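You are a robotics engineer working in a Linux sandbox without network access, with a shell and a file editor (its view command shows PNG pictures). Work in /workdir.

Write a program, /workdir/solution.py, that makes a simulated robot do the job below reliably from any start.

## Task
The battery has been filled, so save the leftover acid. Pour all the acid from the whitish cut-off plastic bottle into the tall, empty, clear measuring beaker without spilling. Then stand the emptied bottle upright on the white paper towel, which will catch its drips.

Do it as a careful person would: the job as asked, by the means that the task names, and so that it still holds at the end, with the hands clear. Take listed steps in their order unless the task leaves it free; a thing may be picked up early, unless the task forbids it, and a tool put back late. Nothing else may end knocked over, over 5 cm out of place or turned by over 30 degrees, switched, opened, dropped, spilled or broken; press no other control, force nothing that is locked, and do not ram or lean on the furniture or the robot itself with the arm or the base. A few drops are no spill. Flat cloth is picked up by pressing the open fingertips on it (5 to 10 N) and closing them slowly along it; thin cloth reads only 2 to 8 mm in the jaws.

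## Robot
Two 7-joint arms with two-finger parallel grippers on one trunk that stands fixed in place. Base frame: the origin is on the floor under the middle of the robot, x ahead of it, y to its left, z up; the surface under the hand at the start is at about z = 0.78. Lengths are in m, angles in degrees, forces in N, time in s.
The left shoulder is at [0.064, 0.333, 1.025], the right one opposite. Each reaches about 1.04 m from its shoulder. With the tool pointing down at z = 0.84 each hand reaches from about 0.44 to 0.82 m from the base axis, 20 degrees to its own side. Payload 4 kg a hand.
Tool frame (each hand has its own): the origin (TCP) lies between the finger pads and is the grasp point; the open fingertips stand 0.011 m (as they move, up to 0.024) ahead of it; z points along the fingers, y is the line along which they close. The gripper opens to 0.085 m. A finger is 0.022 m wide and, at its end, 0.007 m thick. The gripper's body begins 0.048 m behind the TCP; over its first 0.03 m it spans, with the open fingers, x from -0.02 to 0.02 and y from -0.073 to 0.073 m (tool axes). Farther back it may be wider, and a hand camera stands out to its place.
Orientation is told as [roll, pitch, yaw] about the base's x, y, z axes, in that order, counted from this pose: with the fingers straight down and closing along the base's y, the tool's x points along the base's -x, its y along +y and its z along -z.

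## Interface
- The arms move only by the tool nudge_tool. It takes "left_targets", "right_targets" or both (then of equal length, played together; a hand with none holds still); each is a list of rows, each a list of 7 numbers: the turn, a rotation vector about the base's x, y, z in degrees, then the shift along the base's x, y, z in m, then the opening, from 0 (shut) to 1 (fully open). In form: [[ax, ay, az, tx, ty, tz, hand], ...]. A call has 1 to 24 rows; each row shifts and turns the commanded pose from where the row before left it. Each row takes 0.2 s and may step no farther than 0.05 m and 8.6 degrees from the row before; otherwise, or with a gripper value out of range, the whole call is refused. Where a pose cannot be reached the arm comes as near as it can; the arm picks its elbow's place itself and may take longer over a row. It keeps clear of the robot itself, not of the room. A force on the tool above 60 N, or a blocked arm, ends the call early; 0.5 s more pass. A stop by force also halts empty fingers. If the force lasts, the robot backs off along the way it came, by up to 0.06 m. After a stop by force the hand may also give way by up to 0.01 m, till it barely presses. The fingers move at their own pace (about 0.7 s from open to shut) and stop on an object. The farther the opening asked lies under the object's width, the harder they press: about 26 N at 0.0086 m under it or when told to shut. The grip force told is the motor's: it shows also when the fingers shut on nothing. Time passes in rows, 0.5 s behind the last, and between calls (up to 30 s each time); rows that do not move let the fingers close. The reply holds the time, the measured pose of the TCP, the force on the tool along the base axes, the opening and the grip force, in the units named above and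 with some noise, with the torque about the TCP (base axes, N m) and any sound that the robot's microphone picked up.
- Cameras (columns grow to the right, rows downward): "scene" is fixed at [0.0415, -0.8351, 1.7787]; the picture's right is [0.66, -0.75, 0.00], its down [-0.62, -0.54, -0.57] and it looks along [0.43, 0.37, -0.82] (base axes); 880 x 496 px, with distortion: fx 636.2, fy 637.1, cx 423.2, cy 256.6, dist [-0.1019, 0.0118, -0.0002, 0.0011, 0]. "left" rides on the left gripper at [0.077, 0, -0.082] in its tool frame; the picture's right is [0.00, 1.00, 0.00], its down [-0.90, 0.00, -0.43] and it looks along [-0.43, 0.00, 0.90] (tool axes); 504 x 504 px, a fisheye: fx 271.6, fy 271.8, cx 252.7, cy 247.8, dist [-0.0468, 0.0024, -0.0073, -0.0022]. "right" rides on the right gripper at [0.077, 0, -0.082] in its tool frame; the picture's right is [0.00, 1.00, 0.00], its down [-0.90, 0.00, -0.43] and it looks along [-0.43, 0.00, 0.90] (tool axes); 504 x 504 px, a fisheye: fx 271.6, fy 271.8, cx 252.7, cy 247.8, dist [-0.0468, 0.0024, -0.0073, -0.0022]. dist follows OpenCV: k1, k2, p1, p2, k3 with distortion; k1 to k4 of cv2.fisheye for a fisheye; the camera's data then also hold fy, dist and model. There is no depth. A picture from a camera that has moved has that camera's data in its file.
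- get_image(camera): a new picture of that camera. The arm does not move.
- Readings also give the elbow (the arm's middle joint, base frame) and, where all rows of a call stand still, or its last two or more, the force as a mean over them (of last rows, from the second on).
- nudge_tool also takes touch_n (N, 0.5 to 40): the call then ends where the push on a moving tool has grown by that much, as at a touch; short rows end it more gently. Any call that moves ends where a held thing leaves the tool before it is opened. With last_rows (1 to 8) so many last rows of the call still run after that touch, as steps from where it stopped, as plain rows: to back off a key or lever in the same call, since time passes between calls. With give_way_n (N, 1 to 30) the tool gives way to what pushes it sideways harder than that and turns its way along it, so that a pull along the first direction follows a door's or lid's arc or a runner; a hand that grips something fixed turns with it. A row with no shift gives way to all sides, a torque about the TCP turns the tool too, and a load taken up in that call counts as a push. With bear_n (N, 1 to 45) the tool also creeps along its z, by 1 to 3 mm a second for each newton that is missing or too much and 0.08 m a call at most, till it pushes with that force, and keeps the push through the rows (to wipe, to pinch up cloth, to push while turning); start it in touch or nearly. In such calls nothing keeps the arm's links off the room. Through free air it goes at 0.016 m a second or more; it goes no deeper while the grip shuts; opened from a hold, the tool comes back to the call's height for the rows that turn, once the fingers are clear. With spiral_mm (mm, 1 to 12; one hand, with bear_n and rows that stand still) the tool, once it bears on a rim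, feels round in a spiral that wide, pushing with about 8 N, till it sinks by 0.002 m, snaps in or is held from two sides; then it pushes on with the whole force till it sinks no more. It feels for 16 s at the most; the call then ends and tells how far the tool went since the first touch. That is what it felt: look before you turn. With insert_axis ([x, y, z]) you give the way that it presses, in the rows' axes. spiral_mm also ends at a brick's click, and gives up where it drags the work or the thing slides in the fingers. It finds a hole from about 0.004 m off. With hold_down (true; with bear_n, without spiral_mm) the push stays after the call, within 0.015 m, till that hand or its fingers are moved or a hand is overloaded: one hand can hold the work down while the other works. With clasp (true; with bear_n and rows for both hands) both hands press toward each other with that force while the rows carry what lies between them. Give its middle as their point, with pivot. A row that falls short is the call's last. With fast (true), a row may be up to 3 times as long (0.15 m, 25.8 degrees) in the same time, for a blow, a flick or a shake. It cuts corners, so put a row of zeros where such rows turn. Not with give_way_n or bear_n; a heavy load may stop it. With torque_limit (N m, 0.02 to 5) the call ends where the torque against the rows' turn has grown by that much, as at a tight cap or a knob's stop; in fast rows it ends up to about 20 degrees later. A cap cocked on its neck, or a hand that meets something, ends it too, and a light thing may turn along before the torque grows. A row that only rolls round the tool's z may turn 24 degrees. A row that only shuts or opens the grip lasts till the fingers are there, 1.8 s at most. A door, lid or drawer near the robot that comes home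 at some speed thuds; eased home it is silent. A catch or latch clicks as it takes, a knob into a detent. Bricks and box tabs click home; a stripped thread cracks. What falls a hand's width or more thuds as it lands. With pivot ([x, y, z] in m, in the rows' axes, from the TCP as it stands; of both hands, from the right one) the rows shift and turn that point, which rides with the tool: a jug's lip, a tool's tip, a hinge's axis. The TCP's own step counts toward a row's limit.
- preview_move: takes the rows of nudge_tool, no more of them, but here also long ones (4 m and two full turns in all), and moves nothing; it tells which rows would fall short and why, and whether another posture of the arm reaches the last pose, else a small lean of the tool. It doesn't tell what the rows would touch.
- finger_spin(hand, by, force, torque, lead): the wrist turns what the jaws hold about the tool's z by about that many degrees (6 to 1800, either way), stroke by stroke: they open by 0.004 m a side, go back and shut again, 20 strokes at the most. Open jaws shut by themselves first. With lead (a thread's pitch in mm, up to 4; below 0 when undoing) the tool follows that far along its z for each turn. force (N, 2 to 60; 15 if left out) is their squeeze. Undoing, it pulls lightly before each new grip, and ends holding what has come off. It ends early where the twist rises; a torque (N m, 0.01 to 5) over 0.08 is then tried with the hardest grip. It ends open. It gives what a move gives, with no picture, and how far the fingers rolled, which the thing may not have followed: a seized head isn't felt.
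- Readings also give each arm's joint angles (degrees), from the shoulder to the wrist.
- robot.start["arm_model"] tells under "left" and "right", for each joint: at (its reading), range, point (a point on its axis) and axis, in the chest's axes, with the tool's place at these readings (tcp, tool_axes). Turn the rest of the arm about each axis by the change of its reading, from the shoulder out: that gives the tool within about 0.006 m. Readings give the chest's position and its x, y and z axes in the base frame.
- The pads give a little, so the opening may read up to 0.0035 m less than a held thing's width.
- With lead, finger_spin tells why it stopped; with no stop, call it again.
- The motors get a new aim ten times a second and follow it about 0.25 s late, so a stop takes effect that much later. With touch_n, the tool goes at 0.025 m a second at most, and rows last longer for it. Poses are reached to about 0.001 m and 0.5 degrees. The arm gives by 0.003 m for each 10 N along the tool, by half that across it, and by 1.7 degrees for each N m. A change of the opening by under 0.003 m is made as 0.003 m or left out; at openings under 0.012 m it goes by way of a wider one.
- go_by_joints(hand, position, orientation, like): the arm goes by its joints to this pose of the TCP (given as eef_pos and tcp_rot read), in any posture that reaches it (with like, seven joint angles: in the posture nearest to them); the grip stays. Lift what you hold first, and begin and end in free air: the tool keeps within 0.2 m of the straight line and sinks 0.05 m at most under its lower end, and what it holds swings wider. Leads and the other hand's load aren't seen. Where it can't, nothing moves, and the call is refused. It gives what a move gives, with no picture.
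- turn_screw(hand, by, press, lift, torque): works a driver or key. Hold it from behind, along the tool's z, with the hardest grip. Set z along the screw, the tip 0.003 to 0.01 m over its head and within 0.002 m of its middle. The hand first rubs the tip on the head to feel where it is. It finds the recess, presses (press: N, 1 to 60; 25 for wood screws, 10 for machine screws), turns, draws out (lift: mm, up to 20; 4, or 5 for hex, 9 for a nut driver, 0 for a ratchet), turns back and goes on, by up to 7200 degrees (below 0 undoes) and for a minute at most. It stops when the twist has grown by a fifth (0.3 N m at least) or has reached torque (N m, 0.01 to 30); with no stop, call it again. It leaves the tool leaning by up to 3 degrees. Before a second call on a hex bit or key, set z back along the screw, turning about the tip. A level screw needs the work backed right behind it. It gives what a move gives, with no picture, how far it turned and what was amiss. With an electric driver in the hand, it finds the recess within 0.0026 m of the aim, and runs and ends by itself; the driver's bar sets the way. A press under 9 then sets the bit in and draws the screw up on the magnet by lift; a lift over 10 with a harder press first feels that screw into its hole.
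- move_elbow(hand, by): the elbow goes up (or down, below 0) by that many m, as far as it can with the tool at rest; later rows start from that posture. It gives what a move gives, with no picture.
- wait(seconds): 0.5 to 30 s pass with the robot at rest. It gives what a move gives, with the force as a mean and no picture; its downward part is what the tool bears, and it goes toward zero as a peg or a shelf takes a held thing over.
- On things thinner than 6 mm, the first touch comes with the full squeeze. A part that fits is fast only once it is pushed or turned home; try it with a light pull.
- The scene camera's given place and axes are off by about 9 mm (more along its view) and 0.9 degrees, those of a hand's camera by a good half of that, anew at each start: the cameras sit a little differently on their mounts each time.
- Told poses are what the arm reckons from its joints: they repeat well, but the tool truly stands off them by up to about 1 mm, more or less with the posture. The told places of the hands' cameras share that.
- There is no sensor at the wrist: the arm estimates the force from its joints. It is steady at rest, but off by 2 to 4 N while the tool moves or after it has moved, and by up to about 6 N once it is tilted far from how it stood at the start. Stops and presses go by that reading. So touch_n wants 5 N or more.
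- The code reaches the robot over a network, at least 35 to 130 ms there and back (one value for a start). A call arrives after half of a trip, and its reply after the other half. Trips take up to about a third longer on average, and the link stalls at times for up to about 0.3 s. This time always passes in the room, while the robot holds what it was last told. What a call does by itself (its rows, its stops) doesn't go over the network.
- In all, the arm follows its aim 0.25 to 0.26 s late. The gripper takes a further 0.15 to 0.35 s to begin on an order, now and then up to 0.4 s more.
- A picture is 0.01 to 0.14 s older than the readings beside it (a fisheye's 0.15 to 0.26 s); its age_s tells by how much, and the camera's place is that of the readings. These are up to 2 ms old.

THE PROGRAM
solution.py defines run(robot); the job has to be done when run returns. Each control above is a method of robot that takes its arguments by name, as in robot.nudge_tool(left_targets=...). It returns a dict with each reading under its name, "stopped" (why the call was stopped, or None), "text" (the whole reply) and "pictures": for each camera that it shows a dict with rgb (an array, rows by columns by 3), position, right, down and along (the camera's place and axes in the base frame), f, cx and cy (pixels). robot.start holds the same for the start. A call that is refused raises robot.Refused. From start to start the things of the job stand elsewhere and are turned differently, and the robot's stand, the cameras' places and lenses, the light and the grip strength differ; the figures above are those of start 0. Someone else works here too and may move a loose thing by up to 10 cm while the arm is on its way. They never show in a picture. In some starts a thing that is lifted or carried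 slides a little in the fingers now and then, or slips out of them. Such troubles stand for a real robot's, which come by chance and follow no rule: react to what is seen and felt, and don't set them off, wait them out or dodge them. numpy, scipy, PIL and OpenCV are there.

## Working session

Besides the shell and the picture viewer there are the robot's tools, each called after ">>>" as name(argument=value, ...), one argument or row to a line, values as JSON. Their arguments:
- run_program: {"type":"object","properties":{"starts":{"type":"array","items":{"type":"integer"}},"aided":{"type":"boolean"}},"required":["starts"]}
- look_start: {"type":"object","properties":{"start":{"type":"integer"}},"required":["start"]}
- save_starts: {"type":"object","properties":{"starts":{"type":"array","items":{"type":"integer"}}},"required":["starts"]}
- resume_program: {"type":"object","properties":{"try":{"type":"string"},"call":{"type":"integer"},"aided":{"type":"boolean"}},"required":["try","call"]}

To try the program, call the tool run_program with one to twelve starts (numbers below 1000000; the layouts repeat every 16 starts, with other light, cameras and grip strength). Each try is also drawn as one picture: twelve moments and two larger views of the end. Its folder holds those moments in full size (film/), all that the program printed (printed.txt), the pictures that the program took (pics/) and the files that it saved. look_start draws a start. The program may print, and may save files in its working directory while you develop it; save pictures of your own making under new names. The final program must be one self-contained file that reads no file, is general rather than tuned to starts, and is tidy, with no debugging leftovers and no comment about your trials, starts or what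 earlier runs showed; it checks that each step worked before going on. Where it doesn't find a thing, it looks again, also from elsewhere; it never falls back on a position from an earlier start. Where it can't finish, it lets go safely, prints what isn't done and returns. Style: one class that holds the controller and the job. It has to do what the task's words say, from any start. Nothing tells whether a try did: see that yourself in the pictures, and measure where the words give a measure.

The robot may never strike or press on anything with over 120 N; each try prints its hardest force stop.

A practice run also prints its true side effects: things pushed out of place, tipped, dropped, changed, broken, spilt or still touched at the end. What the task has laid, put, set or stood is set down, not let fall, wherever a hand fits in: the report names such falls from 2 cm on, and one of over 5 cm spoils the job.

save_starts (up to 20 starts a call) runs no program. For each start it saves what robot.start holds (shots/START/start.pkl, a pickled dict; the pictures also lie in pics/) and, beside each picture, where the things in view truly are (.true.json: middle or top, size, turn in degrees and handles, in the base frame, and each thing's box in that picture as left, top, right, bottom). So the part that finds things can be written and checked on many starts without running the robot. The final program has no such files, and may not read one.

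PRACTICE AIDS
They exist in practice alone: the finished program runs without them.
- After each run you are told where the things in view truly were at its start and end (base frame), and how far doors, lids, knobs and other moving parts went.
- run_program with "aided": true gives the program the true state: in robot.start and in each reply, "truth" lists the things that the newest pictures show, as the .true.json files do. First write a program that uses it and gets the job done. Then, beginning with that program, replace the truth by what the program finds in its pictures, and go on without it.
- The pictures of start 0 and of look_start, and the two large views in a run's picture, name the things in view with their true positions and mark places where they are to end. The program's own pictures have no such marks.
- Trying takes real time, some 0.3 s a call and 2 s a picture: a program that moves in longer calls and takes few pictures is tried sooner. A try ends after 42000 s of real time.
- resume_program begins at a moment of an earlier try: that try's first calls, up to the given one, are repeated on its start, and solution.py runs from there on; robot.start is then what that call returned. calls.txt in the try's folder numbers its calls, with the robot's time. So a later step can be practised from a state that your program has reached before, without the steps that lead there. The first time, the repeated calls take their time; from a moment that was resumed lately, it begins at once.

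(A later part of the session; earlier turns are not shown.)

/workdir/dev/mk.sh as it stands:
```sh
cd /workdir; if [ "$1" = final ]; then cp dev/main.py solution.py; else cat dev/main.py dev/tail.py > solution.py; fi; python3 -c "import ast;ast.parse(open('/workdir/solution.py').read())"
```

>>> run_program(
  starts=[49,39,45,32,35,38,42,46],
  aided=true,
)

```text
start 49: the program ran to its end; ended at 154 s after 97 calls; force stops 0; side effects: none; picture: runs/027_start49/film.png
truly, at the start (base frame, m): cut-off plastic bottle middle [0.441, -0.401, 0.843], turned -80.0 degrees; tall measuring beaker middle [0.405, -0.596, 0.84], turned -117.0 degrees; white paper towel middle [0.38, -0.08, 0.781], its own corners [[0.318, -0.015, 0.783], [0.318, -0.145, 0.784], [0.442, -0.145, 0.78], [0.442, -0.016, 0.782]], 100% lying open; white business card middle [0.568, -0.143, 0.78], turned 0.0 degrees; blue and yellow business card middle [0.568, -0.199, 0.78], turned 0.0 degrees; open motorcycle battery middle [0.711, -0.103, 0.824], turned -91.0 degrees; blue T-handle wrench middle [0.664, -0.067, 0.786], turned -114.0 degrees
truly, at the end (base frame, m): cut-off plastic bottle middle [0.38, -0.08, 0.843], turned -60.0 degrees; tall measuring beaker middle [0.405, -0.596, 0.84], turned -117.0 degrees; white paper towel middle [0.38, -0.08, 0.781], its own corners [[0.318, -0.015, 0.783], [0.318, -0.145, 0.784], [0.442, -0.145, 0.78], [0.442, -0.016, 0.782]], 100% lying open; voltmeter clip middle [0.622, -0.62, 0.785], turned 5.0 degrees; voltmeter clip jaw middle [0.621, -0.63, 0.785], turned to -0.0 degrees (shut 0.0, open 27.0); red test probe middle [0.639, -0.673, 0.788], turned -8.0 degrees; black meter lead middle [0.551, -0.772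, 0.783]; tarnished steel ruler middle [0.618, -0.45, 0.781], turned -91.0 degrees; wallet flap middle [0.636, 0.372, 0.795], turned to -0.0 degrees (shut 0.0, open 178.0); black wallet middle [0.636, 0.372, 0.788], turned -115.0 degrees; voltmeter dial middle [0.652, -0.76, 0.815], turned to 0.0 degrees (shut 0.0, open 55.0); red probe lead middle [0.553, -0.83, 0.782]; red flux brush middle [0.651, 0.496, 0.793], turned -37.0 degrees; red flux brush middle [0.66, 0.523, 0.793], turned -36.0 degrees; white glue tube cap middle [0.727, 0.317, 0.795], turned -105.0 degrees; needle voltmeter middle [0.678, -0.76, 0.797], turned -90.0 degrees
truly, parts that move: wallet flap turns from 0 (shut) to 178 (open) degrees: -0 at the start, -0 to -0 on the way, -0 at the end; voltmeter clip jaw turns from 0 (shut) to 27 (open) degrees: -0 at the start, -0 to -0 on the way, -0 at the end; voltmeter dial turns from 0 (shut) to 55 (open) degrees: 0 at the start, 0 to 0 on the way, 0 at the end; wide syringe plunger slides from 0 (shut) to 42 (open) mm: -0 at the start, -0 to -0 on the way, -0 at the end; tweezers arm turns from 0 (shut) to 5 (open) degrees: -0 at the start, -0 to -0 on the way, -0 at the end
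cal [ 5.9  2.1 -5.4] 0.7799 [3 bot 0.79/0.32  e1] [3 tow 0.00/0.53 LOST] [3 bea 0.64/0.17  e1] [3 tow 0.00/0.57 LOST] [3 tow 0.00/0.57 LOST] [3 tow 0.84/0.58  e2] FAKE bottle [ 0.04  -0.009] plan True [4 bot 0.83/0.43 d42 e1] plan True grip 66.2/35.6N <8 SLID 0.76 [ 4.  -1.4] -1.0> FAKE beaker [0.08  0.045] plan [-82, 1] [10 bea 0.56/0.34 d93 e1] plan [-98, 1] <18 SLID 0.62 [2.6 4.4] -3.2> stream False grip 67.0/23.6N grip 68.0/13.4N FAKE towel [ 0.05  -0.032] plan [-60, 0] <20 SLID 0.68 [-2.9  9.7] -1.6> <22 SLID 0.61 [-4.6  3.9] -1.9> [24 tow 0.00/0.36 LOST e61] [27 tow 0.66/0.43 d61 e1] plan [-60, 0] [29 tow 0.39/0.35 LOST e1] down z0.8318   MOVED 147.4 cut-off p [0.379, -0.078, 0.858] [0.38, -0.08, 0.843] -60.0 -60.0
Done: the acid is in the beaker and the bottle stands on the towel.
t 147.4

start 39: the program ran to its end; ended at 168 s after 100 calls; force stops 0; side effects: none; picture: runs/027_start39/film.png
truly, at the start (base frame, m): cut-off plastic bottle middle [0.295, -0.271, 0.843], turned 176.0 degrees; tall measuring beaker middle [0.242, -0.451, 0.84], turned 134.0 degrees; white paper towel middle [0.33, -0.08, 0.781], its own corners [[0.268, -0.015, 0.783], [0.268, -0.145, 0.784], [0.392, -0.145, 0.78], [0.392, -0.016, 0.782]], 100% lying open; white business card middle [0.518, -0.143, 0.78], turned 0.0 degrees; open motorcycle battery middle [0.661, -0.103, 0.824], turned -91.0 degrees; blue T-handle wrench middle [0.614, -0.067, 0.786], turned -114.0 degrees; blue and yellow business card middle [0.518, -0.199, 0.78], turned 0.0 degrees
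truly, at the end (base frame, m): cut-off plastic bottle middle [0.328, -0.078, 0.843], turned 130.0 degrees; tall measuring beaker middle [0.242, -0.451, 0.84], turned 134.0 degrees; white paper towel middle [0.33, -0.08, 0.781], its own corners [[0.268, -0.015, 0.783], [0.268, -0.144, 0.784], [0.392, -0.145, 0.78], [0.392, -0.016, 0.782]], 100% lying open; wallet flap middle [0.586, 0.372, 0.795], turned to -0.0 degrees (shut 0.0, open 178.0); black wallet middle [0.586, 0.372, 0.788], turned -115.0 degrees; red flux brush middle [0.601, 0.496, 0.793], turned -37.0 degrees; dark green tea tin middle [0.744, 0.491, 0.868], turned -90.0 degrees; yellow glue tube middle [0.683, 0.346, 0.789], turned -105.0 degrees; red flux brush middle [0.61, 0.523, 0.793], turned -36.0 degrees; black-lead clip middle [0.702, 0.326, 0.785], turned 102.0 degrees; black-lead clip jaw middle [0.712, 0.326, 0.785], turned to -0.0 degrees (shut 0.0, open 27.0); red-lead clip middle [0.723, 0.326, 0.785], turned 113.0 degrees; tarnished steel ruler middle [0.568, -0.45, 0.781], turned -91.0 degrees; broken polystyrene block middle [0.789, 0.482, 0.848], turned -100.0 degrees; red-lead clip jaw middle [0.733, 0.329, 0.785], turned to -0.0 degrees (shut 0.0, open 27.0)
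truly, parts that move: wallet flap turns from 0 (shut) to 178 (open) degrees: -0 at the start, -0 to -0 on the way, -0 at the end; black-lead clip jaw turns from 0 (shut) to 27 (open) degrees: -0 at the start, -0 to -0 on the way, -0 at the end; red-lead clip jaw turns from 0 (shut) to 27 (open) degrees: -0 at the start, -0 to -0 on the way, -0 at the end; wide syringe plunger slides from 0 (shut) to 42 (open) mm: -0 at the start, -0 to -0 on the way, -0 at the end; voltmeter clip jaw turns from 0 (shut) to 27 (open) degrees: -0 at the start, -0 to -0 on the way, -0 at the end; voltmeter dial turns from 0 (shut) to 55 (open) degrees: 0 at the start, 0 to 0 on the way, 0 at the end
cal [-1.8  0.6 -1.7] 0.7798 [3 bot 0.86/0.20  e0] [3 tow 0.00/0.55 LOST] [3 bea 0.58/0.16  e1] [3 tow 0.00/0.57 LOST] [3 tow 0.00/0.59 LOST] [3 tow 0.91/0.60  e0] FAKE bottle [0.091 0.033] plan [-9, -85, 0.0] [4 bot 0.80/0.37 d97 e1] plan [-4, -95, 0.0] grip 67.9/23.6N down z0.8843 plan True grip 67.1/22.1N FAKE beaker [0.079 0.014] plan [-98, 1] [15 bea 0.45/0.29 d79 e3] plan [-106, 1] <17 SLID 0.81 [ 3.1 -1.6] -0.3> stream False grip 66.7/25.1N grip 67.9/14.0N FAKE towel [ 0.049 -0.03 ] plan [-60, 0] [29 tow 0.00/0.32 LOST e57] [32 tow 0.66/0.35 d58 e1] plan [-50, 0] [34 tow 0.43/0.40 d0 e1] down z0.8424   MOVED 162.8 cut-off p [0.329, -0.078, 0.859] [0.328, -0.078, 0.843] 130.0 130.0
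Done: the acid is in the beaker and the bottle stands on the towel.
t 162.8

start 45: the program ran to its end; ended at 128 s after 88 calls; force stops 0; side effects: none; picture: runs/027_start45/film.png
truly, at the start (base frame, m): cut-off plastic bottle middle [0.411, -0.394, 0.843], turned 82.0 degrees; tall measuring beaker middle [0.288, -0.459, 0.84], turned 172.0 degrees; white paper towel middle [0.38, -0.18, 0.781], its own corners [[0.318, -0.115, 0.783], [0.318, -0.245, 0.784], [0.442, -0.245, 0.78], [0.442, -0.116, 0.782]], 100% lying open; blue T-handle wrench middle [0.664, -0.167, 0.786], turned -114.0 degrees; white business card middle [0.568, -0.242, 0.78], turned 1.0 degrees; blue and yellow business card middle [0.568, -0.298, 0.78], turned 1.0 degrees; open motorcycle battery middle [0.711, -0.202, 0.824], turned -91.0 degrees; tarnished steel ruler middle [0.618, -0.55, 0.781], turned -91.0 degrees
truly, at the end (base frame, m): cut-off plastic bottle middle [0.379, -0.177, 0.843], turned 110.0 degrees; tall measuring beaker middle [0.288, -0.459, 0.84], turned 172.0 degrees; white paper towel middle [0.38, -0.18, 0.781], its own corners [[0.318, -0.115, 0.782], [0.318, -0.245, 0.784], [0.442, -0.245, 0.78], [0.442, -0.116, 0.783]], 100% lying open; red flux brush middle [0.651, 0.396, 0.793], turned -37.0 degrees; wallet flap middle [0.636, 0.272, 0.795], turned to -0.0 degrees (shut 0.0, open 178.0); red flux brush middle [0.66, 0.423, 0.793], turned -36.0 degrees; black wallet middle [0.636, 0.272, 0.788], turned -115.0 degrees; dark green tea tin middle [0.794, 0.391, 0.868], turned -90.0 degrees; blue and yellow business card middle [0.568, -0.298, 0.78], turned 1.0 degrees
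truly, parts that move: wallet flap turns from 0 (shut) to 178 (open) degrees: -0 at the start, -0 to -0 on the way, -0 at the end; voltmeter clip jaw turns from 0 (shut) to 27 (open) degrees: -0 at the start, -0 to -0 on the way, -0 at the end; wide syringe plunger slides from 0 (shut) to 42 (open) mm: -0 at the start, -0 to -0 on the way, -0 at the end
cal [1.5 3.9 0.8] 0.7803 [3 bot 0.80/0.19  e1] [3 tow 0.88/0.51  e1] [3 bea 0.55/0.17  e1] FAKE bottle [-0.016  0.046] plan [-111, -95, 0.0] [4 bot 0.86/0.38 d47 e1] plan True grip 66.8/33.0N <8 SLID 0.79 [ 3.9 -1.9] -0.3> FAKE beaker [ 0.036 -0.083] plan [-98, 1] [10 bea 0.16/0.24 LOST e90] [11 bea 0.46/0.16 d91 e2] plan [-106, 1] stream False grip 67.6/24.2N grip 68.4/12.8N FAKE towel [0.049 0.027] plan [-70, 0] [25 tow 0.13/0.46 LOST e55] [28 tow 0.58/0.37 d56 e0] plan [-70, 0] [32 tow 0.53/0.39 d2 e2] down z0.8432   MOVED 123.9 cut-off p [0.38, -0.177, 0.859] [0.379, -0.177, 0.843] 110.0 110.0
Done: the acid is in the beaker and the bottle stands on the towel.
t 123.9

start 32: the program ran to its end; ended at 241 s after 152 calls; force stops 0; side effects: none; picture: runs/027_start32/film.png
truly, at the start (base frame, m): cut-off plastic bottle middle [0.315, -0.398, 0.843], turned -115.0 degrees; tall measuring beaker middle [0.448, -0.739, 0.84], turned 118.0 degrees; white paper towel middle [0.38, -0.13, 0.781], its own corners [[0.318, -0.065, 0.783], [0.318, -0.195, 0.784], [0.442, -0.195, 0.78], [0.442, -0.066, 0.782]], 100% lying open; white business card middle [0.568, -0.193, 0.78], turned 0.0 degrees
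truly, at the end (base frame, m): cut-off plastic bottle middle [0.378, -0.126, 0.843], turned -61.0 degrees; tall measuring beaker middle [0.448, -0.739, 0.84], turned 118.0 degrees; white paper towel middle [0.38, -0.13, 0.781], its own corners [[0.318, -0.065, 0.783], [0.318, -0.195, 0.784], [0.442, -0.195, 0.78], [0.442, -0.066, 0.782]], 100% lying open; black meter lead middle [0.551, -0.822, 0.783]; voltmeter clip jaw middle [0.621, -0.68, 0.785], turned to -0.0 degrees (shut 0.0, open 27.0); voltmeter clip middle [0.622, -0.67, 0.785], turned 5.0 degrees; red test probe middle [0.639, -0.723, 0.788], turned -8.0 degrees; voltmeter dial middle [0.652, -0.81, 0.815], turned to 0.0 degrees (shut 0.0, open 55.0); red probe lead middle [0.553, -0.88, 0.782]; needle voltmeter middle [0.678, -0.81, 0.797], turned -90.0 degrees; wallet flap middle [0.636, 0.322, 0.795], turned to -0.0 degrees (shut 0.0, open 178.0); black wallet middle [0.636, 0.322, 0.788], turned -115.0 degrees; red flux brush middle [0.651, 0.446, 0.793], turned -37.0 degrees; tarnished steel ruler middle [0.618, -0.5, 0.781], turned -91.0 degrees; red flux brush middle [0.66, 0.473, 0.793], turned -36.0 degrees; clear water cup middle [0.695, -0.925, 0.823], turned -90.0 degrees
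truly, parts that move: wallet flap turns from 0 (shut) to 178 (open) degrees: -0 at the start, -0 to -0 on the way, -0 at the end; voltmeter clip jaw turns from 0 (shut) to 27 (open) degrees: -0 at the start, -0 to -0 on the way, -0 at the end; wide syringe plunger slides from 0 (shut) to 42 (open) mm: -0 at the start, -0 to -0 on the way, -0 at the end; voltmeter dial turns from 0 (shut) to 55 (open) degrees: 0 at the start, 0 to 0 on the way, 0 at the end; tweezers arm turns from 0 (shut) to 5 (open) degrees: -0 at the start, -0 to -0 on the way, -0 at the end; fan switch turns from -12 (shut) to 12 (open) degrees: -12 at the start, -12 to -12 on the way, -12 at the end
cal [ 0.6 -2.  -6.2] 0.7845 [3 bot 0.81/0.32  e2] [3 tow 0.70/0.53  e2] [3 bea 0.54/0.19  e6] FAKE bottle [ 0.041 -0.04 ] plan True [4 bot 0.83/0.48 d57 e2] [4 bea 0.51/0.17 d2 e8] plan True [5 bea 0.49/0.17 d2 e9] grip 67.6/24.6N <8 SLID 0.75 [ 4.4 -4.9] -0.9> <9 SLID 0.81 [  1.1 -20.2] -1.6> Starting over: the bottle has slid too far in the fingers
down z0.8680 [12 bea 0.53/0.19 d3 e6] plan True [13 bea 0.49/0.22 d3 e9] [15 bot 0.60/0.31 d2 e2] grip 67.9/22.7N <16 SLID 0.75 [ 4.2 -4.8] -1.0> FAKE beaker [-0.055 -0.035] plan [-106, 1] [18 bea 0.46/0.23 d67 e4] plan [-98, 1] <19 SLID 0.82 [3.6 4.1] -15.3> Starting over: the bottle has slid too far in the fingers
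down z0.8551   MOVED 107.8 cut-off p [0.473, -0.542, 0.922] [0.475, -0.532, 0.843] -98.0 -98.0
[22 bea 0.53/0.19 d3 e7] plan True [23 bea 0.63/0.21 d3 e5] plan True [25 bea 0.64/0.19 d1 e5] plan True [26 bea 0.64/0.20 d1 e5] grip 67.9/24.5N <29 SLID 0.74 [ 5.1 -4.8] -1.2> plan [-98, 1] [31 bea 0.63/0.22 d0 e5] stream False grip 68.4/17.5N grip 69.3/10.5N FAKE towel [-0.052 -0.04 ] plan [-80, 0] [44 tow 0.19/0.31 LOST e67] [47 tow 0.59/0.41 d68 e2] plan [-60, 0] [50 tow 0.44/0.31 d1 e2] down z0.8467   MOVED 232.7 cut-off p [0.378, -0.123, 0.863] [0.378, -0.126, 0.843] -62.0 -61.0
Done: the acid is in the beaker and the bottle stands on the towel.
t 232.7

start 35: the program ran to its end; ended at 161 s after 109 calls; force stops 0; side effects: none; picture: runs/027_start35/film.png
truly, at the start (base frame, m): cut-off plastic bottle middle [0.486, -0.399, 0.843], turned 86.0 degrees; tall measuring beaker middle [0.467, -0.655, 0.84], turned -180.0 degrees; white paper towel middle [0.38, -0.13, 0.781], its own corners [[0.318, -0.065, 0.783], [0.318, -0.195, 0.784], [0.442, -0.195, 0.78], [0.442, -0.066, 0.782]], 100% lying open; white business card middle [0.568, -0.192, 0.78], turned 1.0 degrees; tarnished steel ruler middle [0.618, -0.5, 0.781], turned -91.0 degrees
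truly, at the end (base frame, m): cut-off plastic bottle middle [0.381, -0.13, 0.843], turned 120.0 degrees; tall measuring beaker middle [0.467, -0.655, 0.84], turned -180.0 degrees; white paper towel middle [0.38, -0.13, 0.781], its own corners [[0.317, -0.065, 0.783], [0.319, -0.195, 0.784], [0.443, -0.194, 0.78], [0.442, -0.065, 0.782]], 100% lying open; voltmeter clip middle [0.622, -0.67, 0.785], turned 5.0 degrees; voltmeter clip jaw middle [0.621, -0.68, 0.785], turned to -0.0 degrees (shut 0.0, open 27.0); red test probe middle [0.639, -0.723, 0.788], turned -8.0 degrees; tarnished steel ruler middle [0.618, -0.5, 0.781], turned -91.0 degrees; black meter lead middle [0.551, -0.822, 0.783]; voltmeter dial middle [0.652, -0.81, 0.815], turned to 0.0 degrees (shut 0.0, open 55.0); wallet flap middle [0.636, 0.322, 0.795], turned to -0.0 degrees (shut 0.0, open 178.0); red probe lead middle [0.553, -0.88, 0.782]; needle voltmeter middle [0.678, -0.81, 0.797], turned -90.0 degrees; black wallet middle [0.636, 0.322, 0.788], turned -115.0 degrees; red flux brush middle [0.651, 0.446, 0.793], turned -37.0 degrees; bright steel ruler middle [0.698, -0.481, 0.78], turned 172.0 degrees; wide syringe plunger middle [0.701, -0.459, 0.788], slid to -0.0 (shut 0.0, open 0.042)
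truly, parts that move: wallet flap turns from 0 (shut) to 178 (open) degrees: -0 at the start, -0 to -0 on the way, -0 at the end; voltmeter clip jaw turns from 0 (shut) to 27 (open) degrees: -0 at the start, -0 to -0 on the way, -0 at the end; wide syringe plunger slides from 0 (shut) to 42 (open) mm: -0 at the start, -0 to -0 on the way, -0 at the end; tweezers arm turns from 0 (shut) to 5 (open) degrees: -0 at the start, -0 to -0 on the way, -0 at the end; voltmeter dial turns from 0 (shut) to 55 (open) degrees: 0 at the start, 0 to 0 on the way, 0 at the end
cal [-3.8  3.   9.9] 0.7795 [3 bot 0.69/0.31  e1] [3 tow 0.65/0.51  e2] [3 bea 0.56/0.14  e1] FAKE bottle [-0.027  0.058] plan True [4 bot 0.79/0.38 d63 e0] plan True grip 67.2/30.9N FAKE beaker [-0.024  0.07 ] plan [-90, 1] [10 bea 0.42/0.31 d75 e3] plan [-98, 1] <11 SLID 0.82 [ 3.2 -0.9] -0.1> stream False grip 67.6/24.6N grip 68.4/14.8N FAKE towel [-0.003 -0.091] plan [-80, 0] [24 tow 0.12/0.33 LOST e93] [27 tow 0.19/0.42 LOST e93] down z0.8419   MOVED 123.5 cut-off p [0.377, -0.22, 0.858] [0.377, -0.219, 0.843] 99.0 100.0
[31 tow 0.74/0.38 d92 e1] plan True [32 bea 0.33/0.31 d4 e3] grip 68.8/9.8N plan [-60, 0] [39 tow 0.41/0.34 d4 e5] down z0.8426   MOVED 155.4 cut-off p [0.381, -0.131, 0.857] [0.381, -0.13, 0.843] 119.0 120.0
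[40 bot 0.67/0.32 d6 e1] Done: the acid is in the beaker and the bottle stands on the towel.
t 155.4

start 38: the program ran to its end; ended at 139 s after 88 calls; force stops 0; side effects: none; picture: runs/027_start38/film.png
truly, at the start (base frame, m): cut-off plastic bottle middle [0.35, -0.428, 0.843], turned 102.0 degrees; tall measuring beaker middle [0.395, -0.558, 0.84], turned 59.0 degrees; white paper towel middle [0.38, -0.13, 0.781], its own corners [[0.318, -0.065, 0.783], [0.318, -0.195, 0.784], [0.442, -0.195, 0.78], [0.442, -0.066, 0.782]], 100% lying open; tarnished steel ruler middle [0.618, -0.5, 0.781], turned -91.0 degrees; white business card middle [0.568, -0.192, 0.78], turned 1.0 degrees
truly, at the end (base frame, m): cut-off plastic bottle middle [0.381, -0.131, 0.843], turned 110.0 degrees; tall measuring beaker middle [0.395, -0.558, 0.84], turned 59.0 degrees; white paper towel middle [0.38, -0.13, 0.781], its own corners [[0.318, -0.065, 0.783], [0.318, -0.195, 0.784], [0.442, -0.195, 0.78], [0.442, -0.066, 0.782]], 100% lying open; tarnished steel ruler middle [0.618, -0.5, 0.781], turned -91.0 degrees; voltmeter clip middle [0.622, -0.67, 0.785], turned 5.0 degrees; wallet flap middle [0.636, 0.322, 0.795], turned to -0.0 degrees (shut 0.0, open 178.0); voltmeter clip jaw middle [0.621, -0.68, 0.785], turned to -0.0 degrees (shut 0.0, open 27.0); black wallet middle [0.636, 0.322, 0.788], turned -115.0 degrees; red flux brush middle [0.651, 0.446, 0.793], turned -37.0 degrees; red flux brush middle [0.66, 0.473, 0.793], turned -36.0 degrees; red test probe middle [0.639, -0.723, 0.788], turned -8.0 degrees; wide syringe plunger middle [0.701, -0.459, 0.788], slid to -0.0 (shut 0.0, open 0.042); bright steel ruler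 middle [0.698, -0.481, 0.78], turned 172.0 degrees; dark green tea tin middle [0.794, 0.441, 0.868], turned -90.0 degrees; black meter lead middle [0.551, -0.822, 0.783]; wide syringe middle [0.733, -0.461, 0.787], turned -4.0 degrees
truly, parts that move: wallet flap turns from 0 (shut) to 178 (open) degrees: -0 at the start, -0 to -0 on the way, -0 at the end; voltmeter clip jaw turns from 0 (shut) to 27 (open) degrees: -0 at the start, -0 to -0 on the way, -0 at the end; wide syringe plunger slides from 0 (shut) to 42 (open) mm: -0 at the start, -0 to -0 on the way, -0 at the end; tweezers arm turns from 0 (shut) to 5 (open) degrees: -0 at the start, -0 to -0 on the way, -0 at the end
cal [3.1 0.5 8.5] 0.7791 [3 bot 0.86/0.36  e0] [3 tow 0.63/0.46  e2] [3 bea 0.61/0.12  e0] FAKE bottle [-0.005  0.059] plan True [4 bot 0.80/0.35 d59 e0] plan True grip 68.0/28.0N FAKE beaker [-0.018 -0.075] plan [-98, 1] [10 bea 0.12/0.25 LOST e78] [11 bea 0.50/0.23 d75 e3] plan [-98, 1] stream False grip 68.4/18.3N grip 69.2/9.3N FAKE towel [-0.051 -0.026] plan [-80, 0] [25 tow 0.26/0.32 LOST e58] <27 SLID 0.68 [0.  0.8] -3.0> [28 tow 0.81/0.39 d58 e0] plan [-70, 0] <31 SLID 0.68 [-1.2 -1.1] -1.6> [31 tow 0.50/0.37 d1 e1] down z0.8451   MOVED 133.6 cut-off p [0.379, -0.129, 0.855] [0.381, -0.131, 0.843] 110.0 110.0
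[32 bot 0.56/0.32 d1 e0] Done: the acid is in the beaker and the bottle stands on the towel.
t 133.6

start 42: the program ran to its end; ended at 192 s after 131 calls; force stops 0; side effects: none; picture: runs/027_start42/film.png
truly, at the start (base frame, m): cut-off plastic bottle middle [0.395, -0.37, 0.843], turned -24.0 degrees; tall measuring beaker middle [0.377, -0.574, 0.84], turned 156.0 degrees; white paper towel middle [0.38, -0.13, 0.781], its own corners [[0.318, -0.065, 0.783], [0.318, -0.195, 0.784], [0.442, -0.195, 0.78], [0.442, -0.066, 0.782]], 100% lying open; white business card middle [0.568, -0.193, 0.78], turned 0.0 degrees
truly, at the end (base frame, m): cut-off plastic bottle middle [0.381, -0.13, 0.843], turned -70.0 degrees; tall measuring beaker middle [0.377, -0.574, 0.84], turned 156.0 degrees; white paper towel middle [0.38, -0.13, 0.781], its own corners [[0.318, -0.065, 0.783], [0.318, -0.195, 0.784], [0.442, -0.195, 0.78], [0.442, -0.066, 0.782]], 100% lying open; tarnished steel ruler middle [0.618, -0.5, 0.781], turned -91.0 degrees; wallet flap middle [0.636, 0.322, 0.795], turned to -0.0 degrees (shut 0.0, open 178.0); voltmeter clip middle [0.622, -0.67, 0.785], turned 5.0 degrees; voltmeter clip jaw middle [0.621, -0.68, 0.785], turned to -0.0 degrees (shut 0.0, open 27.0); black wallet middle [0.636, 0.322, 0.788], turned -115.0 degrees; red flux brush middle [0.651, 0.446, 0.793], turned -37.0 degrees; red flux brush middle [0.66, 0.473, 0.793], turned -36.0 degrees; red test probe middle [0.639, -0.723, 0.788], turned -8.0 degrees; black meter lead middle [0.551, -0.822, 0.783]; dark green tea tin middle [0.794, 0.441, 0.868], turned -90.0 degrees; white glue tube cap middle [0.727, 0.267, 0.795], turned -105.0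 degrees; bright steel ruler middle [0.698, -0.481, 0.78], turned 172.0 degrees; wide syringe plunger middle [0.7, -0.459, 0.788], slid to -0.0 (shut 0.0, open 0.042)
truly, parts that move: wallet flap turns from 0 (shut) to 178 (open) degrees: -0 at the start, -0 to -0 on the way, -0 at the end; voltmeter clip jaw turns from 0 (shut) to 27 (open) degrees: -0 at the start, -0 to -0 on the way, -0 at the end; wide syringe plunger slides from 0 (shut) to 42 (open) mm: -0 at the start, -0 to -0 on the way, -0 at the end; tweezers arm turns from 0 (shut) to 5 (open) degrees: -0 at the start, -0 to -0 on the way, -0 at the end
cal [ 4.4 -4.3  8.7] 0.7803 [3 bot 0.85/0.35  e0] [3 tow 0.00/0.51 LOST] [3 bea 0.64/0.14  e1] [3 tow 0.00/0.56 LOST] [3 tow 0.00/0.57 LOST] [3 tow 0.90/0.57  e2] FAKE bottle [-0.02   0.087] plan [-9, -85, 0.0] [4 bot 0.82/0.42 d90 e1] plan [-23, -85, 0.0] grip 68.7/21.1N <7 SLID 0.86 [-2.3 -1.4] -0.5> down z0.8851   MOVED 54.1 cut-off p [0.395, -0.371, 0.852] [0.396, -0.371, 0.843] -85.0 -85.0
plan True grip 67.5/20.9N FAKE beaker [-0.033 -0.076] plan [-98, 1] [15 bea 0.19/0.25 LOST e83] [16 bea 0.62/0.21 d83 e1] plan [-98, 1] stream False grip 68.4/15.4N grip 69.3/6.9N FAKE towel [ 0.068 -0.072] plan [-80, 0] [30 tow 0.26/0.47 LOST e99] [33 tow 0.19/0.34 LOST e99] down z0.8425   MOVED 153.6 cut-off p [0.447, -0.204, 0.858] [0.447, -0.203, 0.843] -80.0 -80.0
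[37 tow 0.80/0.37 d99 e1] plan True [38 bea 0.36/0.26 d5 e6] grip 69.3/6.0N plan [-70, 0] [46 tow 0.46/0.30 d1 e1] down z0.8371   MOVED 187.0 cut-off p [0.38, -0.13, 0.858] [0.381, -0.13, 0.843] -69.0 -70.0
Done: the acid is in the beaker and the bottle stands on the towel.
t 187.0

start 46: the program ran to its end; ended at 202 s after 138 calls; force stops 0; side effects: none; picture: runs/027_start46/film.png
truly, at the start (base frame, m): cut-off plastic bottle middle [0.298, -0.277, 0.843], turned 149.0 degrees; tall measuring beaker middle [0.379, -0.44, 0.84], turned -121.0 degrees; white paper towel middle [0.38, -0.13, 0.781], its own corners [[0.318, -0.065, 0.783], [0.318, -0.195, 0.784], [0.442, -0.195, 0.78], [0.442, -0.066, 0.782]], 100% lying open; tarnished steel ruler middle [0.618, -0.5, 0.781], turned -91.0 degrees; white business card middle [0.568, -0.193, 0.78], turned 0.0 degrees
truly, at the end (base frame, m): cut-off plastic bottle middle [0.379, -0.128, 0.843], turned 110.0 degrees; tall measuring beaker middle [0.379, -0.44, 0.84], turned -121.0 degrees; white paper towel middle [0.38, -0.13, 0.781], its own corners [[0.318, -0.065, 0.783], [0.318, -0.195, 0.784], [0.442, -0.195, 0.78], [0.443, -0.066, 0.782]], 100% lying open; tarnished steel ruler middle [0.618, -0.5, 0.781], turned -91.0 degrees; blue and yellow business card middle [0.568, -0.249, 0.78], turned 0.0 degrees; wallet flap middle [0.636, 0.322, 0.795], turned to -0.0 degrees (shut 0.0, open 178.0); black wallet middle [0.636, 0.322, 0.788], turned -115.0 degrees; red flux brush middle [0.651, 0.446, 0.793], turned -37.0 degrees; red flux brush middle [0.66, 0.473, 0.793], turned -36.0 degrees; white business card middle [0.568, -0.193, 0.78], turned 0.0 degrees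; dark green tea tin middle [0.794, 0.441, 0.868], turned -90.0 degrees; wide syringe plunger middle [0.7, -0.459, 0.788], slid to -0.0 (shut 0.0, open 0.042); white glue tube cap middle [0.727, 0.267, 0.795], turned -105.0 degrees; bright steel ruler middle [0.698, -0.481, 0.78], turned 172.0 degrees; yellow glue tube middle [0.733, 0.296, 0.789], turned -105.0 degrees; wide syringe middle [0.733, -0.461, 0.787], turned -4.0 degrees
truly, parts that move: wallet flap turns from 0 (shut) to 178 (open) degrees: -0 at the start, -0 to -0 on the way, -0 at the end; voltmeter clip jaw turns from 0 (shut) to 27 (open) degrees: -0 at the start, -0 to -0 on the way, -0 at the end; wide syringe plunger slides from 0 (shut) to 42 (open) mm: -0 at the start, -0 to -0 on the way, -0 at the end; tweezers arm turns from 0 (shut) to 5 (open) degrees: -0 at the start, -0 to -0 on the way, -0 at the end
cal [-2.   1.5  3.2] 0.7794 [3 bot 0.84/0.30  e1] [3 tow 0.67/0.47  e2] [3 bea 0.66/0.15  e1] FAKE bottle [ 0.047 -0.002] plan [-35, -95, 0.0] [4 bot 0.81/0.38 d46 e0] plan [-31, -105, 0.0] grip 68.0/37.3N down z0.8841   MOVED 51.0 cut-off p [0.298, -0.278, 0.851] [0.297, -0.277, 0.843] 75.0 75.0
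plan True grip 67.1/35.1N FAKE beaker [ 0.016 -0.098] plan [-98, 1] <15 SLID 0.79 [ 3.5 -1.3] -0.5> [15 bea 0.09/0.21 LOST e100] [16 bea 0.45/0.20 d97 e3] plan [-98, 1] stream False grip 67.1/29.2N grip 68.0/16.7N FAKE towel [ 0.045 -0.082] plan [-80, 0] [28 tow 0.17/0.37 LOST e94] [31 tow 0.00/0.33 LOST e94] down z0.8422   MOVED 151.8 cut-off p [0.423, -0.211, 0.859] [0.42, -0.207, 0.843] 100.0 101.0
[35 bot 0.77/0.38 d7 e1] [35 tow 0.80/0.42 d95 e1] plan True [38 bot 0.60/0.46 d1 e1] grip 68.8/8.4N plan [-70, 0] <42 SLID 0.60 [3.7 0. ] -0.6> [43 tow 0.37/0.37 LOST e1] down z0.8417   MOVED 197.8 cut-off p [0.378, -0.128, 0.858] [0.379, -0.128, 0.843] 109.0 110.0
Done: the acid is in the beaker and the bottle stands on the towel.
t 197.8
```

```bash
cd /workdir/dev; sh mk.sh final; cmp main.py ../solution.py && echo same; awk 'length>120' ../solution.py; wc -l ../solution.py; grep -n "open(\|pickle\|truth\|^class \|^import\|^from" ../solution.py; grep -n "#" ../solution.py; python3 - <<'EOF'
import ast,re
s=open('/workdir/solution.py').read(); t=ast.parse(s)
names=[n.name for n in ast.walk(t) if isinstance(n,ast.FunctionDef)]+[x.id for n in t.body if isinstance(n,ast.Assign) for y in n.targets for x in ast.walk(y) if isinstance(x,ast.Name)]
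print('unused:',[n for n in names if len(re.findall(r'\b'+n+r'\b',s))<2])
EOF
```

```text
same
919 ../solution.py
7:import itertools
8:from types import SimpleNamespace
10:import cv2
11:import numpy as np
12:from scipy.optimize import least_squares
13:from scipy.spatial.transform import Rotation
61:class Trouble(Exception):
242:class AcidSaver:
20:# Outlines are (half length, half width, squareness). "still" is the edge score that confirms a thing
21:# where it is expected, "found" the score that it needs anywhere else.
33:# The full bottle is held firmly. The empty one is so light that a firm grip could squeeze it up and out.
38:# Places of the tool over the bench (x, y, height, heading, dip); the first three are always used.
43:# Balls (x, y, z, radius) in the tool frame that enclose the open fingers, the hand, its camera and the wrist.
48:# The right half of what the hand covers in its own camera's picture, in focal lengths from the middle.
52:# Edges of an open finger's pad in the tool frame: the light strip along its top, then its face's bottom and tip.
247:        self.mount = np.zeros(3), np.eye(3)  # the hand camera's true pose in its told frame
249:        self.clear_strip = None  # the x between which the bench is taken to be there and clear
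250:        self.where = {}  # the things' poses as last seen standing
251:        self.held = self.taken = None  # the bottle's pose in the tool frame, now and when it was grasped
252:        self.way_back = []  # the bottle's poses that lead away from the beaker
263:    # ---- Moving
350:    # ---- Planning
419:    # ---- Seeing
618:    # ---- Taking the bottle
728:    # ---- Pouring
813:    # ---- Standing the bottle on the towel
864:    # ---- The job
unused: ['__init__']
```

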